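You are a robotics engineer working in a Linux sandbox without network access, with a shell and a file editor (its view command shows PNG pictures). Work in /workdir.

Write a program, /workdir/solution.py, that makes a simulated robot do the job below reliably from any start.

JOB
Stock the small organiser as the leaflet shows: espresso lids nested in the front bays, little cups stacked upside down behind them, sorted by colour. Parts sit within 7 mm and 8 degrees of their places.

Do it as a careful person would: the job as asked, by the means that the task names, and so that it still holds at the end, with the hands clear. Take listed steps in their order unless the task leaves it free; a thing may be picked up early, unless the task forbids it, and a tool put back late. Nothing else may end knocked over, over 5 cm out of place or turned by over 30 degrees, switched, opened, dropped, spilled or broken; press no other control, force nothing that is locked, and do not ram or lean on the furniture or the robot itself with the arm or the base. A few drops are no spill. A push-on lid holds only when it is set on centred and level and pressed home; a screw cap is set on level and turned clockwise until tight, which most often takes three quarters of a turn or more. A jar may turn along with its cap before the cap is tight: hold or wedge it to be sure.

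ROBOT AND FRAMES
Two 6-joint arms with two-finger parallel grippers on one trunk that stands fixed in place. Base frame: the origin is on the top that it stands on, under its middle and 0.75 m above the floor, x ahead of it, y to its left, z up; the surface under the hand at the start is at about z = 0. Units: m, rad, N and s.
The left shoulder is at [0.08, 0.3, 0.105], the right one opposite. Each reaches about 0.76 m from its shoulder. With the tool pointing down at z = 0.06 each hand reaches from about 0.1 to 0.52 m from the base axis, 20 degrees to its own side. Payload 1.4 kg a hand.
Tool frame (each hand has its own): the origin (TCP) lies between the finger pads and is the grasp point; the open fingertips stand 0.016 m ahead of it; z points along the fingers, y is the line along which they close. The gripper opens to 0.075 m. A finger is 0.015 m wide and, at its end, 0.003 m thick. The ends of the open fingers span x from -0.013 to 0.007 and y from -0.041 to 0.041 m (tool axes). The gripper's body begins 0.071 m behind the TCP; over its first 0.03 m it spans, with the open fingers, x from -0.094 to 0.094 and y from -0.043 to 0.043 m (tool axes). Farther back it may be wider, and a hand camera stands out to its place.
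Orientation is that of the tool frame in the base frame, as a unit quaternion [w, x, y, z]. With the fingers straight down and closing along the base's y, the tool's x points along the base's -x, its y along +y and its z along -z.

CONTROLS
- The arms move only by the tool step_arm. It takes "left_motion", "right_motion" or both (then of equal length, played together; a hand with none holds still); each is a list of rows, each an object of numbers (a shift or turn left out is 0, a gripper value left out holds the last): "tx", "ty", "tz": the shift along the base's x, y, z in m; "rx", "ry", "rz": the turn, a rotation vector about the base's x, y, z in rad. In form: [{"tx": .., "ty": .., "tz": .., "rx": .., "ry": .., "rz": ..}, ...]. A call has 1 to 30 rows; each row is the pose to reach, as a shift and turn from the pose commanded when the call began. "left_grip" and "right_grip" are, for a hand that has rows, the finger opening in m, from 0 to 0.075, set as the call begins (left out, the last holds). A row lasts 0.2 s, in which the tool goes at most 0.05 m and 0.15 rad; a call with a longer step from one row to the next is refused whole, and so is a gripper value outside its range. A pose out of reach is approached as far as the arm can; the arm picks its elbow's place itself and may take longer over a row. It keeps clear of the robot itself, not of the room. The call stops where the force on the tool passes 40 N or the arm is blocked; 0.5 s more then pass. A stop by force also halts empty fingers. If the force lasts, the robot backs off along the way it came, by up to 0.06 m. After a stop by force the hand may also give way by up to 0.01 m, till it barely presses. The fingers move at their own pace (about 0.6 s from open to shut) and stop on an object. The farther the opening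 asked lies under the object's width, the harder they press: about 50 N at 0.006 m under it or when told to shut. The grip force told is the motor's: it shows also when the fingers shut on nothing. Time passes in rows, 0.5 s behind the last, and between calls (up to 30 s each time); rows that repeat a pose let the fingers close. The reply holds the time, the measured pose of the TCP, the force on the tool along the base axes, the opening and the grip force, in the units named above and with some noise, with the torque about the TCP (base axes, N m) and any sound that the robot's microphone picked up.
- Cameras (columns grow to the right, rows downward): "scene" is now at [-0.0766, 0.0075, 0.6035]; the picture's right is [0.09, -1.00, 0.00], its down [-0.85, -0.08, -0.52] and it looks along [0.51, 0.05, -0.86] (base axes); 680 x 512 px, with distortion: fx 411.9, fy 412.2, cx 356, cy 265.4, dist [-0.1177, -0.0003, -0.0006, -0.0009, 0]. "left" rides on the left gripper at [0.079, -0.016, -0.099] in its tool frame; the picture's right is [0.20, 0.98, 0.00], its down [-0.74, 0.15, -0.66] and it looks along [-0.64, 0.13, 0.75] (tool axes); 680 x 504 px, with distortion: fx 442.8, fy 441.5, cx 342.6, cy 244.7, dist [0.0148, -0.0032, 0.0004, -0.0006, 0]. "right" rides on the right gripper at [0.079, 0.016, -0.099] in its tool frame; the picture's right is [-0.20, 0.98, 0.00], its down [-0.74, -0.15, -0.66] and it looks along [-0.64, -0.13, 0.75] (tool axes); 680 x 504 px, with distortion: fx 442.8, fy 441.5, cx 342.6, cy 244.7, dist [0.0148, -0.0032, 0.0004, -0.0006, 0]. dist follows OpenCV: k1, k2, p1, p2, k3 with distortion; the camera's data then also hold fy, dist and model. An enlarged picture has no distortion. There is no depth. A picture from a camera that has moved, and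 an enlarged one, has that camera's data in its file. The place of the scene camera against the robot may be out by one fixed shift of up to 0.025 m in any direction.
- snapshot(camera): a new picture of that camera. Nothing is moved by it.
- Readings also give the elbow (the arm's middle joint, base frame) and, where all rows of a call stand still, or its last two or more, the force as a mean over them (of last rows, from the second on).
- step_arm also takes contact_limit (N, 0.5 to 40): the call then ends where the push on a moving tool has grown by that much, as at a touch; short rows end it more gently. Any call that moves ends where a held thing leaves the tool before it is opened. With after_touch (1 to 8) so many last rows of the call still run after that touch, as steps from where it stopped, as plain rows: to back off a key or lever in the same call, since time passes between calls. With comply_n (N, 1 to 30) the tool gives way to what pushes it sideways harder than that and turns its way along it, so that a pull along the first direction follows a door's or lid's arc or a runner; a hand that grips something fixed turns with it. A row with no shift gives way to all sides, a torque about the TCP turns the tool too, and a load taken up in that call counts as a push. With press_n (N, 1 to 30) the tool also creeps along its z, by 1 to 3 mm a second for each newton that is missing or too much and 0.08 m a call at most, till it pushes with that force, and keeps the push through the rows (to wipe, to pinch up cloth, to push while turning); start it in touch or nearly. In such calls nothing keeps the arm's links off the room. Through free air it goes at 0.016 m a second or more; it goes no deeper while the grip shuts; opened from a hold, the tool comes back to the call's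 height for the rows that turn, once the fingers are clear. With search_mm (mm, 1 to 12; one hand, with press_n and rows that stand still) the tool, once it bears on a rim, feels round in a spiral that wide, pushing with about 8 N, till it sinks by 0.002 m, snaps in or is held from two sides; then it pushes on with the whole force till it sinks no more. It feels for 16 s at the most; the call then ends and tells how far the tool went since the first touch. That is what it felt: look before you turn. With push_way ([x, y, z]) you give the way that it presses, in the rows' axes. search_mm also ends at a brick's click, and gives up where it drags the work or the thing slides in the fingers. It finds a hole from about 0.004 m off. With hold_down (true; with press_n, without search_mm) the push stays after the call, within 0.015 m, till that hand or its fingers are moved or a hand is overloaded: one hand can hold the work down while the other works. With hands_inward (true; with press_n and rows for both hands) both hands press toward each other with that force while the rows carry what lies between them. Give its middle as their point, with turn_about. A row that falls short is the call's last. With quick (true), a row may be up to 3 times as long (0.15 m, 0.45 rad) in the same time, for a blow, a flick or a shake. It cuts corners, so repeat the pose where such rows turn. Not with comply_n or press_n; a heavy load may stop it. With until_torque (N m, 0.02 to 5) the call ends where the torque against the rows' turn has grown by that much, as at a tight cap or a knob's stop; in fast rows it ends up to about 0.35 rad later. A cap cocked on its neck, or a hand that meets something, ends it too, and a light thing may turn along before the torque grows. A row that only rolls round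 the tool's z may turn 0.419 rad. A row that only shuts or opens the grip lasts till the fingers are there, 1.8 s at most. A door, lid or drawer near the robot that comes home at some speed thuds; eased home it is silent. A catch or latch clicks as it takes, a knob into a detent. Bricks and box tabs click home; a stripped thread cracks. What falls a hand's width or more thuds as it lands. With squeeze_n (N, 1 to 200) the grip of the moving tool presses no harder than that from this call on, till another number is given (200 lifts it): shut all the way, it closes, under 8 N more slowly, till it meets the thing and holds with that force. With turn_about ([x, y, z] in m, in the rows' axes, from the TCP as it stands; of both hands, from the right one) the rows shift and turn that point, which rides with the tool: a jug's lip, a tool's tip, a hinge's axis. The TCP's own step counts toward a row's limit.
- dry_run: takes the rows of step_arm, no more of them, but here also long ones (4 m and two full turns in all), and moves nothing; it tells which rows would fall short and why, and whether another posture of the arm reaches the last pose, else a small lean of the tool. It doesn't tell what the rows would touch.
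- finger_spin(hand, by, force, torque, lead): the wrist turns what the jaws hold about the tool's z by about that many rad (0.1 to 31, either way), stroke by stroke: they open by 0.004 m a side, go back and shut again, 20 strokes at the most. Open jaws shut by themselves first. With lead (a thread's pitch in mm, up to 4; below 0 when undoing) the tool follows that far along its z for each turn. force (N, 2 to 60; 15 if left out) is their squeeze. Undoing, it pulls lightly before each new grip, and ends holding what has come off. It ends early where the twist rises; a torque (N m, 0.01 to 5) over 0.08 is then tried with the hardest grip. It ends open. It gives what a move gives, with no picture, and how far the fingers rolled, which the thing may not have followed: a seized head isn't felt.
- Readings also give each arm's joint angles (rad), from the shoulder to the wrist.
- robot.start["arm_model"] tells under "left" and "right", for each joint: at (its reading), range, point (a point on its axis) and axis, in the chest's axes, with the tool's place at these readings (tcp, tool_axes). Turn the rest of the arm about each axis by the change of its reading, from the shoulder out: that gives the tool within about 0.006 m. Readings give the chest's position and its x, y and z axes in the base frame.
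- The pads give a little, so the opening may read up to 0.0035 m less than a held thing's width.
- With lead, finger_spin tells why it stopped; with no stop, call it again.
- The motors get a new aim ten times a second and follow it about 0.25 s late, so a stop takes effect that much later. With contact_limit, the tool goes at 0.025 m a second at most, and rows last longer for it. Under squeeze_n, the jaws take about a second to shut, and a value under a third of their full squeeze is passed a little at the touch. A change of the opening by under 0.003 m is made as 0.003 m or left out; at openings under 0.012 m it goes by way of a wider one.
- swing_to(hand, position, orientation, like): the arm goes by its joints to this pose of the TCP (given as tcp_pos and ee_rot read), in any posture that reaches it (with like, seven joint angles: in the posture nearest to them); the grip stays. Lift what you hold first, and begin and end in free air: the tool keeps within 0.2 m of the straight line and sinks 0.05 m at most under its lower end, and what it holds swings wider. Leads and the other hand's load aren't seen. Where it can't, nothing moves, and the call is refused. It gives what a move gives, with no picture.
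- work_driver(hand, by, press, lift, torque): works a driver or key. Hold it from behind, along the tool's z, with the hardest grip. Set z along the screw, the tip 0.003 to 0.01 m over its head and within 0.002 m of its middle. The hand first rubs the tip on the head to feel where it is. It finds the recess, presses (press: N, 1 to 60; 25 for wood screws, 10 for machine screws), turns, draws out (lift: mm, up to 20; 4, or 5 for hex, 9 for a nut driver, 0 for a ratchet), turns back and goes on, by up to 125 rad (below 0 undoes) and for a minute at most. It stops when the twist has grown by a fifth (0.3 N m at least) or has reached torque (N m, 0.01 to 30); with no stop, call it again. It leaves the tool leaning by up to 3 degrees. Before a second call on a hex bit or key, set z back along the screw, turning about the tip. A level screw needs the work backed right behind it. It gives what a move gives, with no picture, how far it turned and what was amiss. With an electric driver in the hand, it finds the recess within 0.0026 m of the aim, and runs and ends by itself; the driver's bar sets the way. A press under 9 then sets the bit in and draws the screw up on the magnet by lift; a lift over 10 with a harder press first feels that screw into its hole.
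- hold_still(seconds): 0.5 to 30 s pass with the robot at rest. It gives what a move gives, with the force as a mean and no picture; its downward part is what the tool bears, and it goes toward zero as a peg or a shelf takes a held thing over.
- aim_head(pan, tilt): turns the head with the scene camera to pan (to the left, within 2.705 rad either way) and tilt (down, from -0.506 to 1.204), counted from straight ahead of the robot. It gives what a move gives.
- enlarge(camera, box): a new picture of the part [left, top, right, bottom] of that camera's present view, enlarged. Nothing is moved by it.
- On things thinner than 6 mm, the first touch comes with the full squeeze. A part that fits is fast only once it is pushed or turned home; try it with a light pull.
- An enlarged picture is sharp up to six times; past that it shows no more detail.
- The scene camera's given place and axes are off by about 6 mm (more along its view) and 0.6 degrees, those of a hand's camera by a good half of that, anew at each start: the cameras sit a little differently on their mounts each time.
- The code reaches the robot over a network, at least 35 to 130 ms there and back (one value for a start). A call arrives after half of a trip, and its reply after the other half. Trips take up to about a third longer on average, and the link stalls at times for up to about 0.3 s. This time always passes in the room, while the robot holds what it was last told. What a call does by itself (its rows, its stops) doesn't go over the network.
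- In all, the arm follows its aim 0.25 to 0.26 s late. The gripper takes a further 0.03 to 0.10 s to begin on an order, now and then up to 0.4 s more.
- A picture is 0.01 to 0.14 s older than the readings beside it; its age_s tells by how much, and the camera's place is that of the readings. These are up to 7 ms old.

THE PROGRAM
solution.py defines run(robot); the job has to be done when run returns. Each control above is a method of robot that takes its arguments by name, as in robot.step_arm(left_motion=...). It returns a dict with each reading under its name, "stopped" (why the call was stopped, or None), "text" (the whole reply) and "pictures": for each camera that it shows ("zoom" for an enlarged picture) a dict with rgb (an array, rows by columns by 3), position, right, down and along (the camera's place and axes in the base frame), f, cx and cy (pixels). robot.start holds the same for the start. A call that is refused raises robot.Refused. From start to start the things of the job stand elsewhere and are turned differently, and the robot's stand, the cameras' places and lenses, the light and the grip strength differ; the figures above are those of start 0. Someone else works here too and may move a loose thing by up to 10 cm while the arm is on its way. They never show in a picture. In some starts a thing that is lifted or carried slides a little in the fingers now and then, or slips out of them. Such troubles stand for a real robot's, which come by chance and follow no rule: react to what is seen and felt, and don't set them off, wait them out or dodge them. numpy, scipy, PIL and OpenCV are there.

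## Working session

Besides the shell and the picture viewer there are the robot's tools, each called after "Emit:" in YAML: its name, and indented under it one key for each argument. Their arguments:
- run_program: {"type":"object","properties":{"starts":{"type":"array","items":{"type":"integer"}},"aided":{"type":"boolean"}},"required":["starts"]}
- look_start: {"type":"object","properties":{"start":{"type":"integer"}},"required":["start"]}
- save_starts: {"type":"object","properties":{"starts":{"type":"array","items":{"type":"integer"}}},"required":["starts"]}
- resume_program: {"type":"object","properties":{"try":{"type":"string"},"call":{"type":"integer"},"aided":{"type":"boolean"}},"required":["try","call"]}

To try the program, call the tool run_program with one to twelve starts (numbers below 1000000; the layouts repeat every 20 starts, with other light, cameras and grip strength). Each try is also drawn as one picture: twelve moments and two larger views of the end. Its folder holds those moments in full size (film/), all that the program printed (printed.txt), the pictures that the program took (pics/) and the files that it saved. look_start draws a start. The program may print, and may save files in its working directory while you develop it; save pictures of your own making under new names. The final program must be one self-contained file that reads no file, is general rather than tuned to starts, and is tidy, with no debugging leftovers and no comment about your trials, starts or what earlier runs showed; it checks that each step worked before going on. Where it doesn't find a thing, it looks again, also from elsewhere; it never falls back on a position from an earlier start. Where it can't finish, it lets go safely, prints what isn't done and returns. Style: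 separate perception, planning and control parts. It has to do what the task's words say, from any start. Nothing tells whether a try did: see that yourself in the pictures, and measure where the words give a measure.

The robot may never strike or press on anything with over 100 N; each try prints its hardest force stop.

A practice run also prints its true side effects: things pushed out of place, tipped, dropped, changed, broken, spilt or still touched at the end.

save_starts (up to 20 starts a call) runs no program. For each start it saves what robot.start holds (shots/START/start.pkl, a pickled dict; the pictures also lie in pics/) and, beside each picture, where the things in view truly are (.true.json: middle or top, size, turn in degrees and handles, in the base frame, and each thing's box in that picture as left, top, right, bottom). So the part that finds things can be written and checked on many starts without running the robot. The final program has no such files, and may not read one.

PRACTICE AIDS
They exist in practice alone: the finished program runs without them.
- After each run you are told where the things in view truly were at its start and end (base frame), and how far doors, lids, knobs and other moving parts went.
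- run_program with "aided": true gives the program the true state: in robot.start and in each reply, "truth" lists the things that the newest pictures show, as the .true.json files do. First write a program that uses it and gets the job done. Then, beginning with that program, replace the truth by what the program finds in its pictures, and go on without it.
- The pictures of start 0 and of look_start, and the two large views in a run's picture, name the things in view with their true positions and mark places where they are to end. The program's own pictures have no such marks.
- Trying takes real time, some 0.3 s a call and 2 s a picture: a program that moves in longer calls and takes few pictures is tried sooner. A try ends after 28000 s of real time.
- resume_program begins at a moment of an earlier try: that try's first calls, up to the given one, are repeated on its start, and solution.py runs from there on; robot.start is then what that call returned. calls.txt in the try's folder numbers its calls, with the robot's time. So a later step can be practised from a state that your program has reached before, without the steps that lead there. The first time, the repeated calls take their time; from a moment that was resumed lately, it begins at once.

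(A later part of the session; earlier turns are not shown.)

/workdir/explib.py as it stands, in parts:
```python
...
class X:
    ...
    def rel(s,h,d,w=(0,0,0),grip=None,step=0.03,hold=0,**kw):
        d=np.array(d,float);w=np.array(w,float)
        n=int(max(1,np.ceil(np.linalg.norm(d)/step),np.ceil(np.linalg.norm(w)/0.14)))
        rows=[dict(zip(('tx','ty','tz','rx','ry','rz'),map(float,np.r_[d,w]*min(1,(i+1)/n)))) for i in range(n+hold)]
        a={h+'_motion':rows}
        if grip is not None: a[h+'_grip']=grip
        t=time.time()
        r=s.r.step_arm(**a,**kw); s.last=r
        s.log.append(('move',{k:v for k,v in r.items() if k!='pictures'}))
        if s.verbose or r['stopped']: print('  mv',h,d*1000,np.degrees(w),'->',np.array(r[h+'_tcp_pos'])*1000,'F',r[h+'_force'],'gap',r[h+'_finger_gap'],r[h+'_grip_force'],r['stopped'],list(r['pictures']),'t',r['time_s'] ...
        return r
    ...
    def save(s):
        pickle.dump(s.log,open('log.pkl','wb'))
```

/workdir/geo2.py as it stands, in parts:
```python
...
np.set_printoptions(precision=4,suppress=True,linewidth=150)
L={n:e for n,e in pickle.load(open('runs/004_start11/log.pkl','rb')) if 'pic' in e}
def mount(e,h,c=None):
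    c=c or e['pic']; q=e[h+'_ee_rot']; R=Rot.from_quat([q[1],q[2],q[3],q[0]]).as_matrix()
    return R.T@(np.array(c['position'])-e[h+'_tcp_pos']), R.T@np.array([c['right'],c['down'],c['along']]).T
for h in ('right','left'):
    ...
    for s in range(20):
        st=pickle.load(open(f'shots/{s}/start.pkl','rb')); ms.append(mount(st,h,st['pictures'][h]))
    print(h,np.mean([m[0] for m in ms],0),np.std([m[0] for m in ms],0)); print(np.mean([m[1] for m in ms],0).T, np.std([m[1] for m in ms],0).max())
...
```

View /workdir/v/a.png

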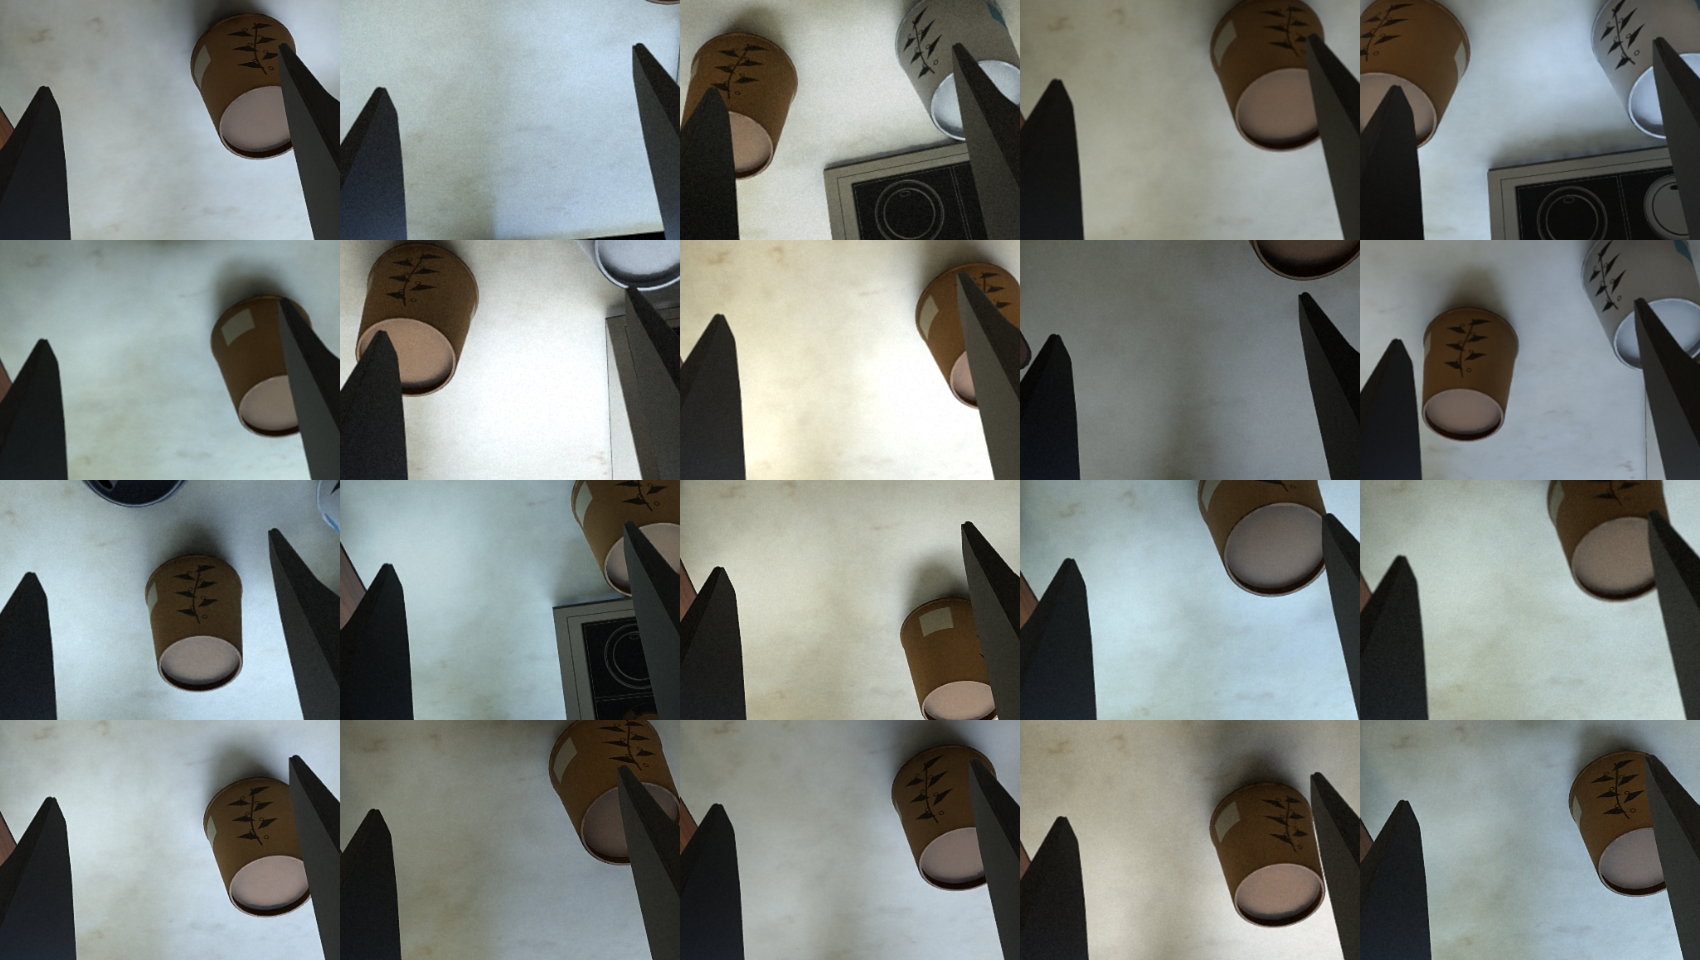

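```bash
cd /workdir; mkdir -p src; cat > src/a_base.py <<'EOF'
"""Stocks the small organiser with espresso cups and lids as its leaflet shows.

Perception fits the outlines of known shapes to the edges in the pictures.
Planning chooses the hand, the grasp and the way for each part.
Control moves the arms, and the job at the end of the file ties the three together.
"""
import itertools
from dataclasses import dataclass

import cv2
import numpy as np
from scipy import ndimage
from scipy.spatial.transform import Rotation

MM = 0.001
DEG = np.pi / 180
UP = np.array([0.0, 0.0, 1.0])
HANDS = ("left", "right")


# =============================================================================
# Poses (4 x 4 matrices)
# =============================================================================

def make_pose(position=(0, 0, 0), rotation=None):
    pose = np.eye(4)
    pose[:3, 3] = position
    if rotation is not None:
        pose[:3, :3] = rotation
    return pose


def turn(vector):
    return cv2.Rodrigues(np.asarray(vector, float))[0]


def turn_vector(rotation):
    return Rotation.from_matrix(rotation).as_rotvec()


def upright(position, yaw=0.0):
    return make_pose(position, turn(yaw * UP))


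def inverse(pose):
    return make_pose(-pose[:3, :3].T @ pose[:3, 3], pose[:3, :3].T)


def apply(pose, points):
    return np.asarray(points, float) @ pose[:3, :3].T + pose[:3, 3]


def moved(pose, step):
    """The pose shifted by step[:3] and turned about its own origin by step[3:]."""
    return make_pose(pose[:3, 3] + step[:3], turn(step[3:]) @ pose[:3, :3])


def shifted(pose, shift):
    return make_pose(pose[:3, 3] + shift, pose[:3, :3])


def difference(goal, pose):
    """The step that moves pose to goal."""
    return np.r_[goal[:3, 3] - pose[:3, 3], turn_vector(goal[:3, :3] @ pose[:3, :3].T)]


def yaw_of(pose):
    return np.arctan2(pose[1, 0] - pose[0, 1], pose[0, 0] + pose[1, 1])


def angle_between(a, b):
    return np.arctan2(np.linalg.norm(np.cross(a, b)), np.dot(a, b))


def wrap(angle, period=2 * np.pi):
    return (angle + period / 2) % period - period / 2


def ring(radius, height, angles):
    return np.c_[radius * np.cos(angles), radius * np.sin(angles), np.full(len(angles), height)]


EOF
cat > src/c_edges.py <<'EOF'
# =============================================================================
# Perception: pictures, and outlines fitted to their edges
# =============================================================================

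class View:
    """A picture with its lens and the pose of its camera."""

    def __init__(self, picture, pose=None):
        self.rgb = np.asarray(picture["rgb"], np.float32)
        self.height, self.width = self.rgb.shape[:2]
        self.focal = np.array([picture["f"], picture.get("fy", picture["f"])])
        self.centre = np.array([picture["cx"], picture["cy"]])
        self.bend = picture["dist"][0] if "dist" in picture else 0.0
        if pose is None:
            axes = np.c_[picture["right"], picture["down"], picture["along"]]
            pose = make_pose(picture["position"], Rotation.from_matrix(axes).as_matrix())
        self.pose = pose
        self.smooth = cv2.GaussianBlur(self.rgb, (0, 0), 1.0)
        self.open = np.zeros((self.height, self.width), np.uint8)
        self.open[3:-3, 3:-3] = 1
        self._edge_maps = {}

    @property
    def eye(self):
        return self.pose[:3, 3]

    def project(self, points):
        local = (np.asarray(points) - self.eye) @ self.pose[:3, :3]
        flat = local[..., :2] / np.maximum(local[..., 2:], 0.005)
        square = np.minimum((flat ** 2).sum(-1, keepdims=True), 2.0)
        return flat * (1 + self.bend * square) * self.focal + self.centre

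    def pixel_size(self, point):
        """Metres to a pixel at this point."""
        return max((point - self.eye) @ self.pose[:3, 2], 0.03) / self.focal[0]

    def cover(self, points, margin=4):
        """Marks the pixels behind the convex hull of these points as hidden."""
        hull = cv2.convexHull(np.clip(self.project(points), -5000, 5000).astype(np.int32))
        cv2.fillConvexPoly(self.open, hull, 0)
        cv2.polylines(self.open, [hull], True, 0, 2 * margin)

    def shows(self, pixels):
        u = np.clip(np.rint(pixels[..., 0]), 0, self.width - 1).astype(int)
        v = np.clip(np.rint(pixels[..., 1]), 0, self.height - 1).astype(int)
        return self.open[v, u] > 0

    def read(self, pixels, image=None):
        """Interpolates the image at a grid (rows x columns x 2) of pixels."""
        image = self.smooth if image is None else image
        return cv2.remap(image, pixels.astype(np.float32), None, cv2.INTER_LINEAR,
                         borderMode=cv2.BORDER_REPLICATE)

    def edge_map(self, blur):
        """Edge strength and doubled edge angle as a vector in each pixel, widened by blur."""
        if blur not in self._edge_maps:
            gx = cv2.Sobel(self.smooth, cv2.CV_32F, 1, 0, scale=1 / 8)
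            gy = cv2.Sobel(self.smooth, cv2.CV_32F, 0, 1, scale=1 / 8)
            xx, yy, xy = (gx * gx).mean(2), (gy * gy).mean(2), (gx * gy).mean(2)
            field = np.dstack([xx - yy, 2 * xy]) / (xx + yy + 3.0 ** 2)[..., None]
            self._edge_maps[blur] = cv2.GaussianBlur(field * self.open[..., None], (0, 0), blur)
        return self._edge_maps[blur]


def outline_in(view, shape, pose):
    """The shape's outline as this view would show it: points, their pixels and pixel normals."""
    points, tangents = shape.outline(apply(inverse(pose), view.eye))
    points, tangents = apply(pose, points), tangents @ pose[:3, :3].T
    pixels = view.project(points)
    along = view.project(points + 1e-4 * tangents) - pixels
    along /= np.linalg.norm(along, axis=1, keepdims=True) + 1e-12
    return points, pixels, np.c_[along[:, 1], -along[:, 0]]


def edges_across(view, pixels, normals, reach):
    """The edges met along each normal within reach pixels: their offsets and strengths (0 to 1)."""
    steps = np.arange(-reach - 2, reach + 3)
    tangents = np.c_[-normals[:, 1], normals[:, 0]]
    line = pixels[:, None] + steps[None, :, None] * normals[:, None]
    sides = [view.read(line + s * tangents[:, None]) for s in (-3, -1, 1, 3)]
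    profile = sum(sides) / 4
    slope = np.sqrt(((profile[:, 2:] - profile[:, :-2]) ** 2).mean(2)) / 2
    lengthwise = np.sqrt(((sides[3] - sides[0]) ** 2).mean(2))[:, 2:-2] / 6
    before, middle, after = slope[:, :-2], slope[:, 1:-1], slope[:, 2:]
    peak = (middle > before) & (middle >= after) & view.shows(line[:, 2:-2])
    offsets = steps[2:-2] + np.where(peak, 0.5 * (before - after) / np.minimum(
        before - 2 * middle + after, -1e-6), 0)
    strength = middle ** 2 / (middle ** 2 + 2.0 ** 2 + 4 * lengthwise ** 2)
    return offsets, strength * peak


@dataclass
class Fit:
    pose: np.ndarray
    support: float      # how well edges back the part of the outline that is in view, 0 to 1
    seen: float         # the share of the outline that is in view
    spread: np.ndarray  # covariance of the pose

    @property
    def merit(self):
        return self.support * self.seen ** 0.5


def belief(shift, tilt, yaw=None, height=None):
    """The covariance of a pose, from its standard deviations."""
    yaw = tilt if yaw is None else yaw
    height = shift if height is None else height
    return np.diag(np.array([shift, shift, height, tilt, tilt, yaw]) ** 2)


def fit_outline(view, shape, pose, spread, start=None, widths=(5, 3, 2, 1.3, 1.0, 0.8)):
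    """Draws the outline onto the nearest edges, from a prior pose with the given covariance."""
    prior, pose = pose, pose if start is None else start
    stiffness = np.linalg.inv(spread)
    for width in widths:
        points, pixels, normals = outline_in(view, shape, pose)
        shown = view.shows(pixels)
        if shown.sum() < 12:
            return Fit(prior, 0.0, 0.0, spread)
        points, pixels, normals = points[shown], pixels[shown], normals[shown]
        offsets, strength = edges_across(view, pixels, normals, int(3 * width) + 1)
        push = np.stack([((view.project(points + 1e-4 * axis) - pixels) * normals).sum(1) / 1e-4
                         for axis in np.eye(3)], 1)
        jacobian = np.c_[push, np.cross(points - pose[:3, 3], push)]
        step, to_prior = np.zeros(6), difference(prior, pose)
        for _ in range(5):
            nearness = strength * np.exp(-0.5 * ((offsets - (jacobian @ step)[:, None]) / width) ** 2)
            total = nearness.sum(1) + 1e-9
            weight = total / (total + 0.2) / (2 * width) ** 2
            aim = (nearness * offsets).sum(1) / total
            information = jacobian.T @ (jacobian * weight[:, None]) + stiffness
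            step = np.linalg.solve(information, jacobian.T @ (weight * aim) + stiffness @ to_prior)
        pose = moved(pose, step)
    nearness = strength * np.exp(-0.5 * ((offsets - (jacobian @ step)[:, None]) / 1.2) ** 2)
    return Fit(pose, float(nearness.max(1).mean()), float(shown.mean()), np.linalg.inv(information))


def score_shifts(view, shape, pose, shifts, blur, count=90):
    """How well the picture's edges follow the outline at each of many shifts of the pose."""
    points, _, normals = outline_in(view, shape, pose)
    chosen = np.linspace(0, len(points) - 1, min(count, len(points))).astype(int)
    points, normals = points[chosen], normals[chosen]
    doubled = np.c_[normals[:, 0] ** 2 - normals[:, 1] ** 2, 2 * normals[:, 0] * normals[:, 1]]
    pixels = view.project(points[None] + shifts[:, None])
    agreement = (view.read(pixels, view.edge_map(blur)) * doubled).sum(2)
    shown = view.shows(pixels)
    return (agreement * shown).sum(1) / np.sqrt(len(points) * np.maximum(shown.sum(1), 1))


def search_outline(view, shape, pose, spread, reach, depth=0.0, yaws=(0.0,), tries=4):
    """The best fit within reach across the line of sight and within depth along it."""
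    sight = pose[:3, 3] - view.eye
    sight /= np.linalg.norm(sight)
    across = np.cross(sight, view.pose[:3, 0])
    across /= np.linalg.norm(across)
    pitch = max(4 * view.pixel_size(pose[:3, 3]), reach / 20)
    flat = pitch * np.arange(-int(reach / pitch), int(reach / pitch) + 1)
    deep = np.linspace(-depth, depth, 2 * int(np.ceil(depth / 0.008)) + 1)
    grid = np.stack(np.meshgrid(flat, flat, deep, indexing="ij"), -1)
    shifts = grid @ np.array([across, np.cross(sight, across), sight])
    starts = []
    for yaw in yaws:
        turned = pose @ upright((0, 0, 0), yaw)
        scores = score_shifts(view, shape, turned, shifts.reshape(-1, 3), 3).reshape(grid.shape[:3])
        peaks = scores >= ndimage.maximum_filter(scores, (3, 3, 1))
        starts += [(s, turned, shift) for s, shift in zip(scores[peaks], shifts[peaks])]
    starts.sort(key=lambda start: -start[0])
    fits = [fit_outline(view, shape, pose, spread, shifted(turned, shift))
            for _, turned, shift in starts[:tries]]
    return max(fits, key=lambda fit: fit.merit)


EOF
cat > src/b_shapes.py <<'EOF'
# =============================================================================
# Shapes of the things (each has its origin in the middle of its foot)
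# =============================================================================

def sample_lines(lines, pitch):
    """Evenly spaced points on straight lines, with the lines' directions."""
    points, tangents = [], []
    for a, b in lines:
        a, b = np.asarray(a, float), np.asarray(b, float)
        length = np.linalg.norm(b - a)
        count = max(int(length / pitch), 1)
        points.append(a + np.outer((np.arange(count) + 0.5) / count, b - a))
        tangents.append(np.tile((b - a) / length, (count, 1)))
    return np.vstack(points), np.vstack(tangents)


@dataclass(frozen=True)
class RoundShape:
    """A thing like a cut cone that stands on a short, slightly wider rim."""
    name: str
    radius: float        # of the rim
    rim_height: float
    cone_radius: float   # of the cone where it leaves the rim
    top_radius: float
    height: float
    face_radius: float   # of the crease that runs round the top face

    def outline(self, eye):
        """The edges to be seen from eye: points and their directions."""
        facing, distance = np.arctan2(eye[1], eye[0]), np.hypot(eye[0], eye[1]) + 1e-9
        slope = (self.cone_radius - self.top_radius) / (self.height - self.rim_height)
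        flank = np.arccos(np.clip((self.top_radius - slope * (eye[2] - self.height)) / distance, -1, 1))
        skirt = np.arccos(np.clip(self.radius / distance, -1, 1))
        angles = wrap(np.linspace(0, 2 * np.pi, 96, endpoint=False) + 0.01)
        side = np.abs(angles)
        arcs = [(self.radius, 0.0, angles[side < skirt]),
                (self.radius, self.rim_height, angles[(side > skirt) & (side < flank)]),
                (self.top_radius, self.height, angles[side > flank]),
                (self.face_radius, self.height, angles[side < flank][::2])]
        points = [ring(r, z, facing + a) for r, z, a in arcs]
        tangents = [ring(1, 0, facing + a + np.pi / 2) for _, _, a in arcs]
        if flank < 0.9 * np.pi:
            ends = np.array([facing - flank, facing + flank])
            lines = zip(ring(self.cone_radius, self.rim_height, ends), ring(self.top_radius, self.height, ends))
            flanks = sample_lines(lines, 2.5 * MM)
            points.append(flanks[0])
            tangents.append(flanks[1])
        return np.vstack(points), np.vstack(tangents)

    def hull(self):
        angles = np.linspace(0, 2 * np.pi, 24, endpoint=False)
        return np.vstack([ring(self.radius, 0, angles), ring(self.radius, self.rim_height, angles),
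                          ring(self.top_radius, self.height, angles)])


@dataclass(frozen=True)
class OrganiserShape:
    """The organiser: x runs from its low front to its high back, y to the left."""
    half_depth: float = 78.5 * MM
    half_width: float = 100.5 * MM
    front_height: float = 33.0 * MM
    height: float = 66.0 * MM
    knee: float = 22.3 * MM
    notch_height: float = 18.0 * MM
    notch_from: float = 28.1 * MM
    notch_to: float = 71.7 * MM
    wall: float = 3.0 * MM

    def outline(self, eye):
        a, b, low, high = self.half_depth, self.half_width, self.front_height, self.height
        lines = [((a, -b, high), (a, b, high))]
        front = [(0, low), (self.notch_from, low), (self.notch_from, self.notch_height),
                 (self.notch_to, self.notch_height), (self.notch_to, low), (b, low)]
        for s in (-1, 1):
            edge = [(-a, s * y, z) for y, z in front] + [(self.knee, s * b, high), (a, s * b, high)]
            lines += zip(edge, edge[1:])
            beside = s * eye[1] > b
            if s * eye[1] > b + 0.02:
                lines.append(((-a, s * b, 0), (a, s * b, 0)))
            if beside != (eye[0] < -a):
                lines.append(((-a, s * b, 0), (-a, s * b, low)))
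            if beside != (eye[0] > a):
                lines.append(((a, s * b, 0), (a, s * b, high)))
        if eye[0] < -a - 0.02:
            lines.append(((-a, -b, 0), (-a, b, 0)))
        return sample_lines(lines, 3 * MM)

    def hull(self):
        a, b = self.half_depth, self.half_width
        side = [(-a, 0), (a, 0), (a, self.height), (self.knee, self.height), (-a, self.front_height)]
        return np.array([(x, y, z) for x, z in side for y in (-b, b)])


LID = RoundShape("lid", 32.5 * MM, 3.5 * MM, 31.0 * MM, 26.5 * MM, 15.0 * MM, 26.0 * MM)
CUP = RoundShape("cup", 31.0 * MM, 2.0 * MM, 29.5 * MM, 22.0 * MM, 62.0 * MM, 22.0 * MM)
ORGANISER = OrganiserShape()


EOF
cat > dev.py <<'EOF'
import pickle, json, sys, glob, os, dataclasses
exec(''.join(open(f).read() for f in sorted(glob.glob('/workdir/src/*.py'))))
from PIL import Image
from scipy.optimize import least_squares
np.set_printoptions(precision=2,suppress=True,linewidth=170)
def loadlog(d): return {n:e for n,e in pickle.load(open(f'/workdir/runs/{d}/log.pkl','rb')) if 'pic' in e}
def toolpose(e,h):
    q=e[h+'_ee_rot']; return make_pose(e[h+'_tcp_pos'],Rotation.from_quat([q[1],q[2],q[3],q[0]]).as_matrix())
def draw(view,items,gamma=0.7,scale=1):
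    im=(255*(view.rgb/255)**gamma).astype(np.uint8)
    im[view.open==0]=(im[view.open==0]*0.6+np.array([0,0,70])).astype(np.uint8)
    im=cv2.resize(im,None,fx=scale,fy=scale,interpolation=cv2.INTER_CUBIC)
    for it in items:
        shape,pose=it[:2]; col=it[2] if len(it)>2 else (255,0,0)
        _,px,_=outline_in(view,shape,pose)
        for p in px:
            if np.abs(p).max()<3000: cv2.circle(im,tuple(np.rint(((p+0.5)*scale-0.5)*16).astype(int)),14,col,-1,cv2.LINE_AA,4)
    return im
def sheet(ims,out='/workdir/v/a.png',cols=3,scale=1.0):
    ims=[cv2.resize(i,None,fx=scale,fy=scale,interpolation=cv2.INTER_AREA) if scale!=1 else i for i in ims]
    w=max(i.shape[1] for i in ims); h=max(i.shape[0] for i in ims)
    M=np.zeros((h*((len(ims)+cols-1)//cols),w*cols,3),np.uint8)
    for k,i in enumerate(ims): M[(k//cols)*h:(k//cols)*h+i.shape[0],(k%cols)*w:(k%cols)*w+i.shape[1]]=i
    Image.fromarray(M).save(out)
def label(im,t,at=(5,20),s=0.55):
    cv2.putText(im,t,at,0,s,(0,0,0),3); cv2.putText(im,t,at,0,s,(255,255,0),1); return im
def mmdeg(d): return np.r_[d[:3]/MM,d[3:]/DEG]
EOF
cat > geo3.py <<'EOF'
from dev import *
# finger model fit
@dataclass(frozen=True)
class F:
    v: tuple
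    gap: float
    def lines(s):
        v=np.array(s.v)*MM
        tip_near=(v[0],v[1],v[2]); knee=(v[3],v[4],v[5]); base=(v[6],v[7],-0.048)
        far0=(v[8],0,v[9]); far1=(v[10],0,-0.005); far2=(v[11],0,-0.035); near_in=(v[12],0,v[13])
        L=[]
        for sg in (-1,1):
            for a,b in ((tip_near,knee),(knee,base),(far0,far1),(far1,far2),(near_in,far0)):
                L.append(((a[0],sg*(a[1]+s.gap/2),a[2]),(b[0],sg*(b[1]+s.gap/2),b[2])))
        return L
    def outline(s,eye):
        P=[];T=[]
        for k,(a,b) in enumerate(s.lines()):
            a=np.array(a);b=np.array(b); n=(16,10,10,10,6)[k%5]
            t=np.linspace(0.08,0.92,n) if k%5!=1 else np.linspace(0.08,0.6,n)
            P.append(a+np.outer(t,b-a)); T.append(np.tile((b-a)/np.linalg.norm(b-a),(n,1)))
        return np.vstack(P),np.vstack(T)
def nominal(h):
    s=1 if h=='right' else -1
    R=np.array([[-s*0.2030,0.9792,0],[-0.7384,-s*0.1531,-0.6569],[-0.6432,-s*0.1334,0.7540]]).T
    return make_pose([0.079,s*0.0162,-0.0996],Rotation.from_matrix(R).as_matrix())
L=loadlog('004_start11')
items=[]
for h in HANDS:
    for n,e in L.items():
        if n.startswith(h+'_g') and not n.endswith('g0'): items.append([View(e['pic'],nominal(h)),e[h+'_finger_gap'],h+'11'])
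    for s in range(20):
        if s==11: continue
        st=pickle.load(open(f'shots/{s}/start.pkl','rb')); items.append([View(st['pictures'][h],nominal(h)),0.0749,h+str(s)])
v=np.array([2.5,2,17.5,4,7,-11,8,20,-7.3,17,-12,-22,2.5,17.5])
sp=belief(0.003,0.3*DEG)
poses={}
for it in range(4):
    cor=[]
    for view,gap,key in items:
        sh=F(tuple(v),gap)
        f=search_outline(view,sh,np.eye(4),sp,0.008,0.004) if it<2 else fit_outline(view,sh,np.eye(4),sp,poses[key],widths=(2,1.3,1))
        if key not in poses or it>0 or f.support>0.5: poses[key]=f.pose
        pts,px,nr=outline_in(view,sh,f.pose); off,stg=edges_across(view,px,nr,6 if it<2 else 3)
        w=stg*np.exp(-0.5*(off/4)**2); k=w.argmax(1); ar=np.arange(len(k)); ok=(w.max(1)>0.5)&view.shows(px)
        cor.append((px+off[ar,k][:,None]*nr,nr,ok,f.support))
    keys=sorted(poses)
    def res(x):
        r=[]
        for (view,gap,key),(q,nr,ok,sup) in zip(items,cor):
            d=x[14+6*keys.index(key):][:6]
            P,_=F(tuple(x[:14]),gap).outline(None)
            r.append((((view.project(apply(moved(np.eye(4),d*[MM,MM,MM,DEG,DEG,DEG]),P))-q)*nr).sum(1)*ok)*(sup>0.4))
        r.append((x[14:].reshape(-1,6)/[3,3,3,.3,.3,.3]).ravel()); r.append((x[:14]-v)/10)
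        return np.concatenate(r)
    x0=np.r_[v,np.concatenate([mmdeg(difference(poses[k],np.eye(4))) for k in keys])]
    r=least_squares(res,x0,loss='soft_l1',max_nfev=8)
    v=r.x[:14]; D=r.x[14:].reshape(-1,6)
    for k,d in zip(keys,D): poses[k]=moved(np.eye(4),d*[MM,MM,MM,DEG,DEG,DEG])
    print(v,np.std(r.fun),np.array([c[3] for c in cor]).mean())
for h in HANDS: 
    m=np.array([d for k,d in zip(keys,D) if k.startswith(h)]); print(h,m.mean(0),m.std(0))
print(np.array([c[3] for c in cor]))
print({k:mmdeg(difference(poses[k],np.eye(4))) for k in ('left11','right11')})
sheet([draw(items[i][0],[(F(tuple(v),items[i][1]),poses[items[i][2]])]) for i in (0,1,4,24,25,27)],scale=0.8)
EOF
time python3 geo3.py
```

```text
[  2.96   2.68  17.77   3.19   7.5   -9.84   5.24  21.93  -8.89  17.59 -16.3  -23.04   2.45  17.54] 0.5695022628541974 0.4016930418080264
[  6.19   1.51  21.87   6.28   7.54 -12.26   6.5   22.3   -5.33  14.88 -19.91 -25.     5.38  15.06] 0.35315589187255964 0.6063201078226369
[  6.21   0.02  28.75   6.5    7.44 -13.93   6.9   21.34  -5.18  13.52 -21.06 -31.12   3.87  13.61] 0.37650494274632074 0.6891486450969303
[  5.1   -9.07  84.97   6.93   7.18 -13.84   7.71  20.7   -5.22  14.06 -21.51 -34.64   1.73  14.29] 0.43702780341911096 0.7250664865115993
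left [ 0.84  0.02  1.07 -0.07  0.09  0.04] [2.59 1.91 2.45 0.15 0.14 0.16]
right [-0.82 -0.29  0.9   0.18 -0.09 -0.09] [2.65 2.12 3.03 0.22 0.13 0.17]
[0.76 0.7  0.76 0.73 0.62 0.76 0.68 0.76 0.74 0.75 0.74 0.72 0.65 0.68 0.71 0.68 0.73 0.77 0.72 0.72 0.75 0.74 0.68 0.74 0.75 0.71 0.76 0.74 0.64 0.74 0.76 0.73 0.72
 0.7  0.76 0.58 0.74 0.79 0.74 0.77 0.75 0.7  0.74 0.73 0.73 0.72 0.75 0.73]
{'left11': array([ 2.79, -0.58,  0.45, -0.18, -0.15,  0.1 ]), 'right11': array([-2.96,  0.58,  5.26,  0.2 , -0.19,  0.1 ])}
real	4m13.757s
user	4m17.520s
sys	0m1.928s
```

View /workdir/v/a.png

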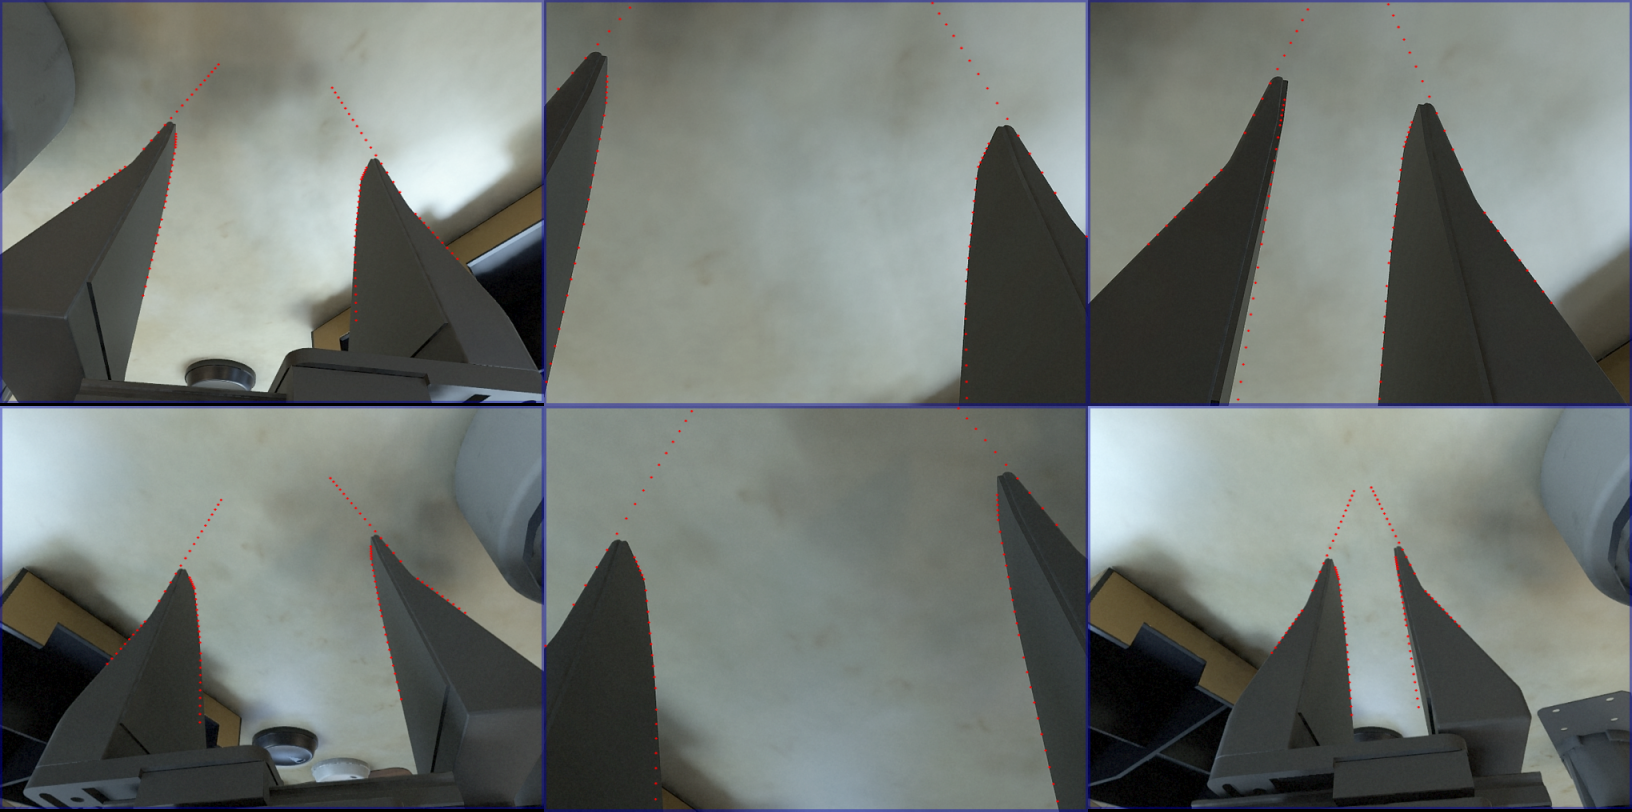

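```bash
cd /workdir; cat >> dev.py <<'EOF'
def nominal(h):
    s=1 if h=='right' else -1
    R=np.array([[-s*0.2030,0.9792,0],[-0.7384,-s*0.1531,-0.6569],[-0.6432,-s*0.1334,0.7540]]).T
    return make_pose([0.079,s*0.0162,-0.0996],Rotation.from_matrix(R).as_matrix())
U=np.array([MM,MM,MM,DEG,DEG,DEG])
def shapefit(items,mk,v,vsig,iters=4,reach=3):
    """items: [view,arg,key,pose,prior,sig]; joint GN on shape + pose per key"""
    v0=v.copy(); keys=sorted({i[2] for i in items}); poses={i[2]:i[3] for i in items}; pri={i[2]:(i[4],i[5]) for i in items}
    n=len(v)
    for it in range(iters):
        N=n+6*len(keys); H=np.zeros((N,N)); g=np.zeros(N); rs=[]
        for view,arg,key,*_ in items:
            pose=poses[key]; pts,px,nr=outline_in(view,mk(v,arg),pose)
            off,stg=edges_across(view,px,nr,reach); w=stg*np.exp(-0.5*(off/(reach*0.6))**2); k=w.argmax(1); ar=np.arange(len(k))
            r=off[ar,k]; W=((w.max(1)>0.3)&view.shows(px))/(1+(r/1.0)**2)/4
            J=np.zeros((len(r),N))
            for j in range(n):
                for e in (1e-3,-1e-3,1e-5):
                    v2=v.copy(); v2[j]+=e; p2=outline_in(view,mk(v2,arg),pose)[1]
                    if p2.shape==px.shape and np.abs(p2-px).max()<1: J[:,j]=((p2-px)*nr).sum(1)/e; break
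            o=n+6*keys.index(key)
            for j in range(6):
                d=np.zeros(6); d[j]=1e-3*U[j]
                J[:,o+j]=((view.project(apply(moved(pose,d)@inverse(pose),pts))-px)*nr).sum(1)/1e-3
            H+=J.T@(J*W[:,None]); g+=J.T@(W*r); rs.append(r[W>0])
        H[:n,:n]+=np.diag(1/vsig**2); g[:n]+=(v0-v)/vsig**2
        for k in keys:
            o=n+6*keys.index(k); s=np.array(pri[k][1]); H[o:o+6,o:o+6]+=np.diag(1/s**2); g[o:o+6]+=mmdeg(difference(pri[k][0],poses[k]))/s**2
        d=np.linalg.solve(H,g); v=v+d[:n]
        for k in keys: o=n+6*keys.index(k); poses[k]=moved(poses[k],d[o:o+6]*U)
    print(v,'+-',np.sqrt(np.diag(np.linalg.inv(H))[:n]),'res',np.median(np.abs(np.concatenate(rs))),len(np.concatenate(rs)))
    return v,poses
EOF
cat > geo3.py <<'EOF'
from dev import *
@dataclass(frozen=True)
class F:
    v: tuple
    gap: float
    def outline(s,eye):
        v=np.array(s.v)*MM
        tip_near=(v[0],v[1],0.0135); knee=(v[2],v[3],v[4]); base=(v[5],v[6],-0.035)
        far0=(v[7],0,v[8]); far1=(v[9],0,-0.005); far2=(v[10],0,-0.030); near_in=(0.005,0,v[11]); capo=(0.005,0.0012,v[11])
        P=[];T=[]
        for sg in (-1,1):
            for a,b,n in ((tip_near,knee,16),(knee,base,10),(far0,far1,10),(far1,far2,10),(near_in,far0,6),(near_in,capo,3)):
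                a=np.array((a[0],sg*(a[1]+s.gap/2),a[2]));b=np.array((b[0],sg*(b[1]+s.gap/2),b[2]))
                t=np.linspace(0.08,0.92,n)
                P.append(a+np.outer(t,b-a)); T.append(np.tile((b-a)/np.linalg.norm(b-a),(n,1)))
        return np.vstack(P),np.vstack(T)
L=loadlog('004_start11')
items=[]; v=np.array([6,2.5,6.5,7.3,-13.5,7,15.5,-5.2,14,-18,-30,14.5]); sp=belief(0.003,0.3*DEG); sig=[2.5,2.5,2.5,.25,.25,.25]
for h in HANDS:
    first=None
    for n in ('g75','gz75','g50'):
        e=L[h+'_'+n]; view=View(e['pic'],nominal(h))
        first=first or search_outline(view,F(tuple(v),0.0749),np.eye(4),sp,0.008,0.004)
        items.append([view,e[h+'_finger_gap'],h+'11',first.pose,np.eye(4),sig])
    for s in range(20):
        if s==11: continue
        st=pickle.load(open(f'shots/{s}/start.pkl','rb')); view=View(st['pictures'][h],nominal(h))
        items.append([view,0.0749,h+str(s),search_outline(view,F(tuple(v),0.0749),np.eye(4),sp,0.008,0.004).pose,np.eye(4),sig])
mk=lambda v,g:F(tuple(v),g)
for reach in (5,3,2):
    v,poses=shapefit(items,mk,v,np.ones(12)*2,5,reach)
    for i in items: i[3]=poses[i[2]]
for h in HANDS: 
    m=np.array([mmdeg(difference(p,np.eye(4))) for k,p in poses.items() if k.startswith(h)]); print(h,m.mean(0),m.std(0))
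print({k:mmdeg(difference(poses[k],np.eye(4))) for k in ('left11','right11')})
pickle.dump(poses,open('fingerposes.pkl','wb'))
sheet([draw(items[i][0],[(F(tuple(v),items[i][1]),poses[items[i][2]])]) for i in (1,23)],cols=2)
EOF
time python3 geo3.py
```

```text
[  6.3    2.36   6.6    6.92 -13.46   7.08  15.42  -5.95  14.71 -22.63 -35.18  15.07] +- [0.21 0.16 0.21 0.12 0.48 0.29 0.32 0.25 0.38 0.29 0.36 0.37] res 0.2082706317305565 4626
[  6.33   2.33   6.66   6.86 -13.37   7.18  15.35  -5.97  14.93 -22.79 -36.11  15.24] +- [0.21 0.16 0.21 0.12 0.48 0.29 0.32 0.25 0.38 0.3  0.36 0.38] res 0.2149289771914482 4552
[  6.18   2.46   6.43   6.99 -13.02   6.84  15.75  -5.96  15.06 -23.03 -34.68  15.34] +- [0.21 0.16 0.21 0.13 0.48 0.3  0.33 0.25 0.38 0.29 0.4  0.37] res 0.19092819839715958 4368
left [ 1.59 -0.02  0.   -0.04  0.02  0.05] [2.56 1.88 2.37 0.12 0.05 0.08]
right [-0.04 -0.23 -0.16  0.13 -0.02 -0.08] [2.62 2.09 2.95 0.13 0.03 0.09]
{'left11': array([ 3.44, -0.67, -0.68, -0.21, -0.05,  0.03]), 'right11': array([-2.23,  0.59,  4.1 ,  0.13, -0.04, -0.04])}
real	0m15.132s
user	0m22.230s
sys	0m0.948s
```

View /workdir/v/a.png

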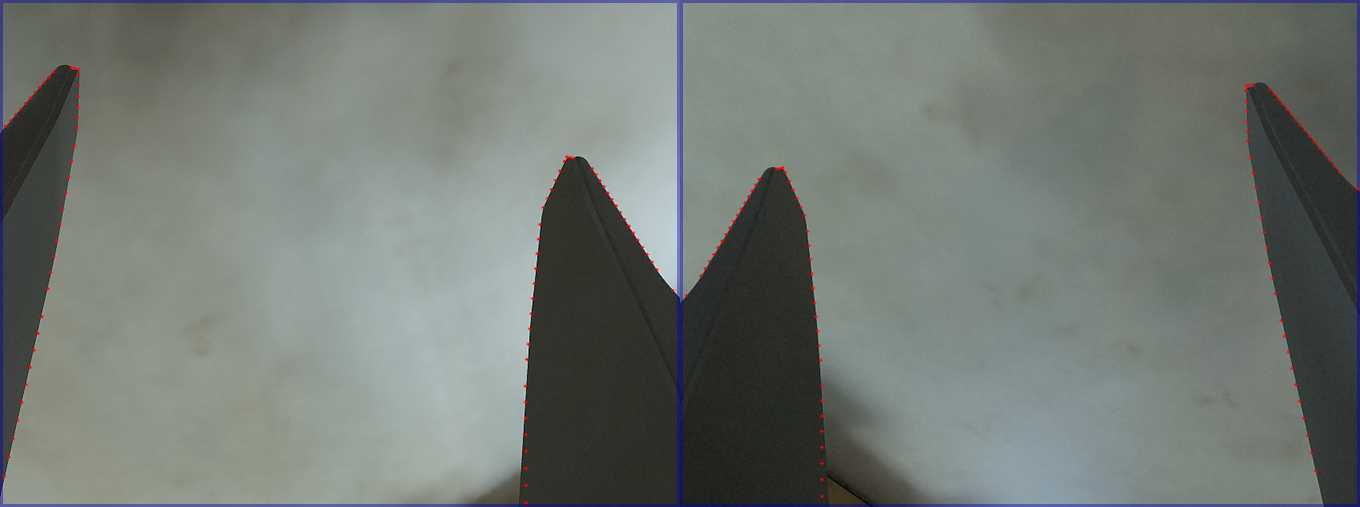

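```bash
cd /workdir; python3 - <<'EOF'
s=open('src/b_shapes.py').read()
s=s.replace('''LID = RoundShape(''','''@dataclass(frozen=True)
class FingersShape:
    """The two fingers in the tool frame, at an opening of gap."""
    gap: float

    # One finger's outline as its hand camera sees it (mm; y counts outward from the pad).
    EDGES = (((6.2, 2.5, 13.5), (6.4, 7.0, -13.0)), ((6.4, 7.0, -13.0), (6.7, 12.3, -26.2)),
             ((-6.0, 0, 15.1), (-23.0, 0, -5.0)), ((-23.0, 0, -5.0), (-34.7, 0, -30.0)),
             ((5.0, 0, 15.3), (-6.0, 0, 15.1)), ((5.0, 0, 15.3), (5.0, 1.2, 15.3)))
    # Two convex pieces that hold the finger.
    PIECES = (((7, 0, 16), (7, 2.6, 16), (-6, 0, 16), (-6, 2.6, 16), (7, 7, -13), (7, 0, -13), (-23, 0, -5),
               (-27, 0, -13), (-20, 7, -13)),
              ((7, 7, -13), (7, 0, -13), (-27, 0, -13), (-20, 7, -13), (8, 0, -60), (8, 25, -60),
               (-48, 0, -60), (-48, 25, -60), (-35, 0, -30)))

    def _both(self, points):
        points = np.array(points) * MM + (0, self.gap / 2, 0)
        return [points, points * (1, -1, 1)]

    def outline(self, eye):
        return sample_lines(np.vstack(self._both(self.EDGES)), 2 * MM)

    def hulls(self):
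        rail = np.array(list(itertools.product((10, -50), (-75, 75), (-56, -90)))) * MM
        return [hull for piece in self.PIECES for hull in self._both(piece)] + [rail]


LID = RoundShape(''')
open('src/b_shapes.py','w').write(s)
EOF
cat > geo4.py <<'EOF'
from dev import *
FP=pickle.load(open('fingerposes.pkl','rb'))
L={**loadlog('003_start11'),**loadlog('004_start11')}
truth=json.load(open('shots/11/pics/000_scene.true.json'))['things']
def hv(e):
    h=e['cam']; T=toolpose(e,h); v=View(e['pic'],T@inverse(FP[h+'11'])@nominal(h))
    for H in FingersShape(e[h+'_finger_gap']).hulls(): v.cover(apply(T,H))
    return v,T
items={'lid':[],'cup':[],'org':[]}; ims={k:[] for k in items}
for n,e in L.items():
    if e['cam']=='scene' or '_g' in n or n in('shut','g40'): continue
    v,T=hv(e)
    for k,t in enumerate(truth):
        kind,sh={'espresso lid':('lid',LID),'little paper cup':('cup',CUP),'small organiser':('org',ORGANISER)}.get(t['name'],(None,None))
        if not kind: continue
        p=make_pose(t['centre'][:2]+[0]); _,px,_=outline_in(v,sh,p)
        if v.shows(px).mean()<(0.45 if kind=='org' else 0.7) or np.linalg.norm(v.eye-p[:3,3])>0.33: continue
        f=search_outline(v,sh,p,belief(0.015,4*DEG),0.03,0.016,tries=8,yaws=(0,) if kind!='org' else np.array([-6,-3,0,3,6])*DEG)
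        if kind=='org' or f.support<0.5: print(n,kind,t['centre'][:2],round(f.support,2),round(f.seen,2),mmdeg(difference(f.pose,p)))
        if f.support>0.45: items[kind].append([v,None,n+str(k),f.pose,p,[15,15,15,4,4,4]])
res={}
for kind,mk,v0,sg in (('lid',lambda v,a:RoundShape('l',*(v*MM)),[32.5,3.5,31,26.5,15,26],[.01,2,2,2,1,2]),('cup',lambda v,a:RoundShape('c',*(v*MM)),[31,2,29.5,22,62,22],[.5,1,2,2,.01,2]),
   ('org',lambda v,a:OrganiserShape(*(v*MM)),[78.5,100.5,33,66,22.3,18,28.1,71.7],[1,.01,2,1,5,2,2,2])):
    v=np.array(v0,float); its=items[kind]; print(kind,len(its))
    for reach in (5,4,3,2):
        v,poses=shapefit(its,mk,v,np.array(sg),4,reach)
        for i in its: i[3]=poses[i[2]]
    out=[]
    for i in its:
        if kind=='org': print(i[2],mmdeg(difference(i[3],i[4])))
        im=draw(i[0],[(mk(v,0),i[3])]); px=outline_in(i[0],mk(v,0),i[3])[1]
        if kind!='org':
            c=px.mean(0); r=np.abs(px-c).max()+12; im=cv2.resize(cv2.getRectSubPix(im,(int(2*r),int(2*r)),tuple(c)),(280,280),interpolation=cv2.INTER_CUBIC)
        out.append(label(im,i[2]))
    sheet(out[:18] if kind!='org' else out[:6],f'v/{kind}.png',6 if kind!='org' else 3,1 if kind!='org' else 0.8)
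EOF
time python3 geo4.py
```

```text
org2 org [0.332, 0.025] 0.72 0.9 [ -2.31 -18.84  -8.21  -0.82   4.34  -0.61]
right_o1 org [0.332, 0.025] 0.7 0.72 [  0.72 -24.51  -4.29  -2.28   3.26  -0.97]
right_o2 org [0.332, 0.025] 0.65 0.6 [  2.01 -17.82  -7.25  -0.73   4.19  -0.67]
right_o4 org [0.332, 0.025] 0.77 0.68 [ -4.16 -13.26 -10.41  -1.4    6.09  -0.86]
left_o1 org [0.332, 0.025] 0.72 0.76 [11.35 -6.14  9.13 -0.16 -0.71 -3.82]
left_o2 org [0.332, 0.025] 0.75 0.53 [ 4.29 -2.68  5.69  0.72 -2.02 -3.7 ]
left_o4 org [0.332, 0.025] 0.74 0.68 [ 4.29 -0.62 -0.77  1.61 -0.53 -2.69]
lid 22
[32.5   4.04 31.99 27.08 14.97 26.05] +- [0.01 0.44 0.21 0.13 0.18 0.08] res 0.3171301782131195 2598
[32.5   3.94 32.48 27.05 14.9  26.01] +- [0.01 0.41 0.19 0.14 0.17 0.08] res 0.29798242449760437 2593
[32.5   3.97 32.56 27.04 14.88 25.98] +- [0.01 0.41 0.19 0.14 0.17 0.08] res 0.27242420613765717 2522
[32.5   4.   32.58 27.05 14.89 25.97] +- [0.01 0.41 0.19 0.14 0.17 0.08] res 0.24717764556407928 2418
cup 13
[30.86  2.03 30.28 22.41 62.   22.08] +- [0.17 0.91 0.18 0.13 0.01 0.15] res 0.2574978172779083 1958
[30.89  2.07 30.36 22.47 62.   22.07] +- [0.17 0.91 0.18 0.13 0.01 0.15] res 0.25822415947914124 1948
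[30.91  2.13 30.38 22.5  62.   22.07] +- [0.18 0.91 0.18 0.13 0.01 0.15] res 0.25949808955192566 1927
[30.91  2.18 30.39 22.49 62.   22.09] +- [0.18 0.91 0.18 0.13 0.01 0.15] res 0.23943191021680832 1856
org 7
[ 78.51 100.5   32.63  64.25  20.98  16.73  28.34  72.08] +- [0.23 0.01 0.32 0.31 0.76 0.29 0.15 0.19] res 0.28840577602386475 1657
[ 78.59 100.5   33.02  63.41  20.37  16.74  28.32  72.04] +- [0.22 0.01 0.32 0.28 0.76 0.29 0.15 0.19] res 0.2595287263393402 1659
[ 78.53 100.5   33.03  63.31  20.29  16.63  28.32  72.03] +- [0.22 0.01 0.31 0.28 0.77 0.29 0.15 0.19] res 0.25466445088386536 1654
[ 78.4  100.5   32.91  63.28  20.24  16.52  28.29  72.03] +- [0.22 0.01 0.31 0.28 0.75 0.29 0.15 0.19] res 0.2354949563741684 1613
org20 [ -2.07 -18.96  -6.54  -1.09   3.43  -0.68]
right_o10 [  0.31 -24.76  -3.47  -2.54   3.36  -1.24]
right_o20 [  1.88 -17.87  -5.87  -0.86   3.62  -0.81]
right_o40 [ -3.6  -13.62  -8.6   -1.48   5.01  -0.78]
left_o10 [11.4  -6.02 10.42  0.17 -1.46 -3.61]
left_o20 [ 4.36 -2.26  5.73  1.32 -2.11 -3.48]
left_o40 [ 4.46 -0.14  1.03  1.61 -1.53 -2.76]
real	0m24.360s
user	0m28.415s
sys	0m1.019s
```

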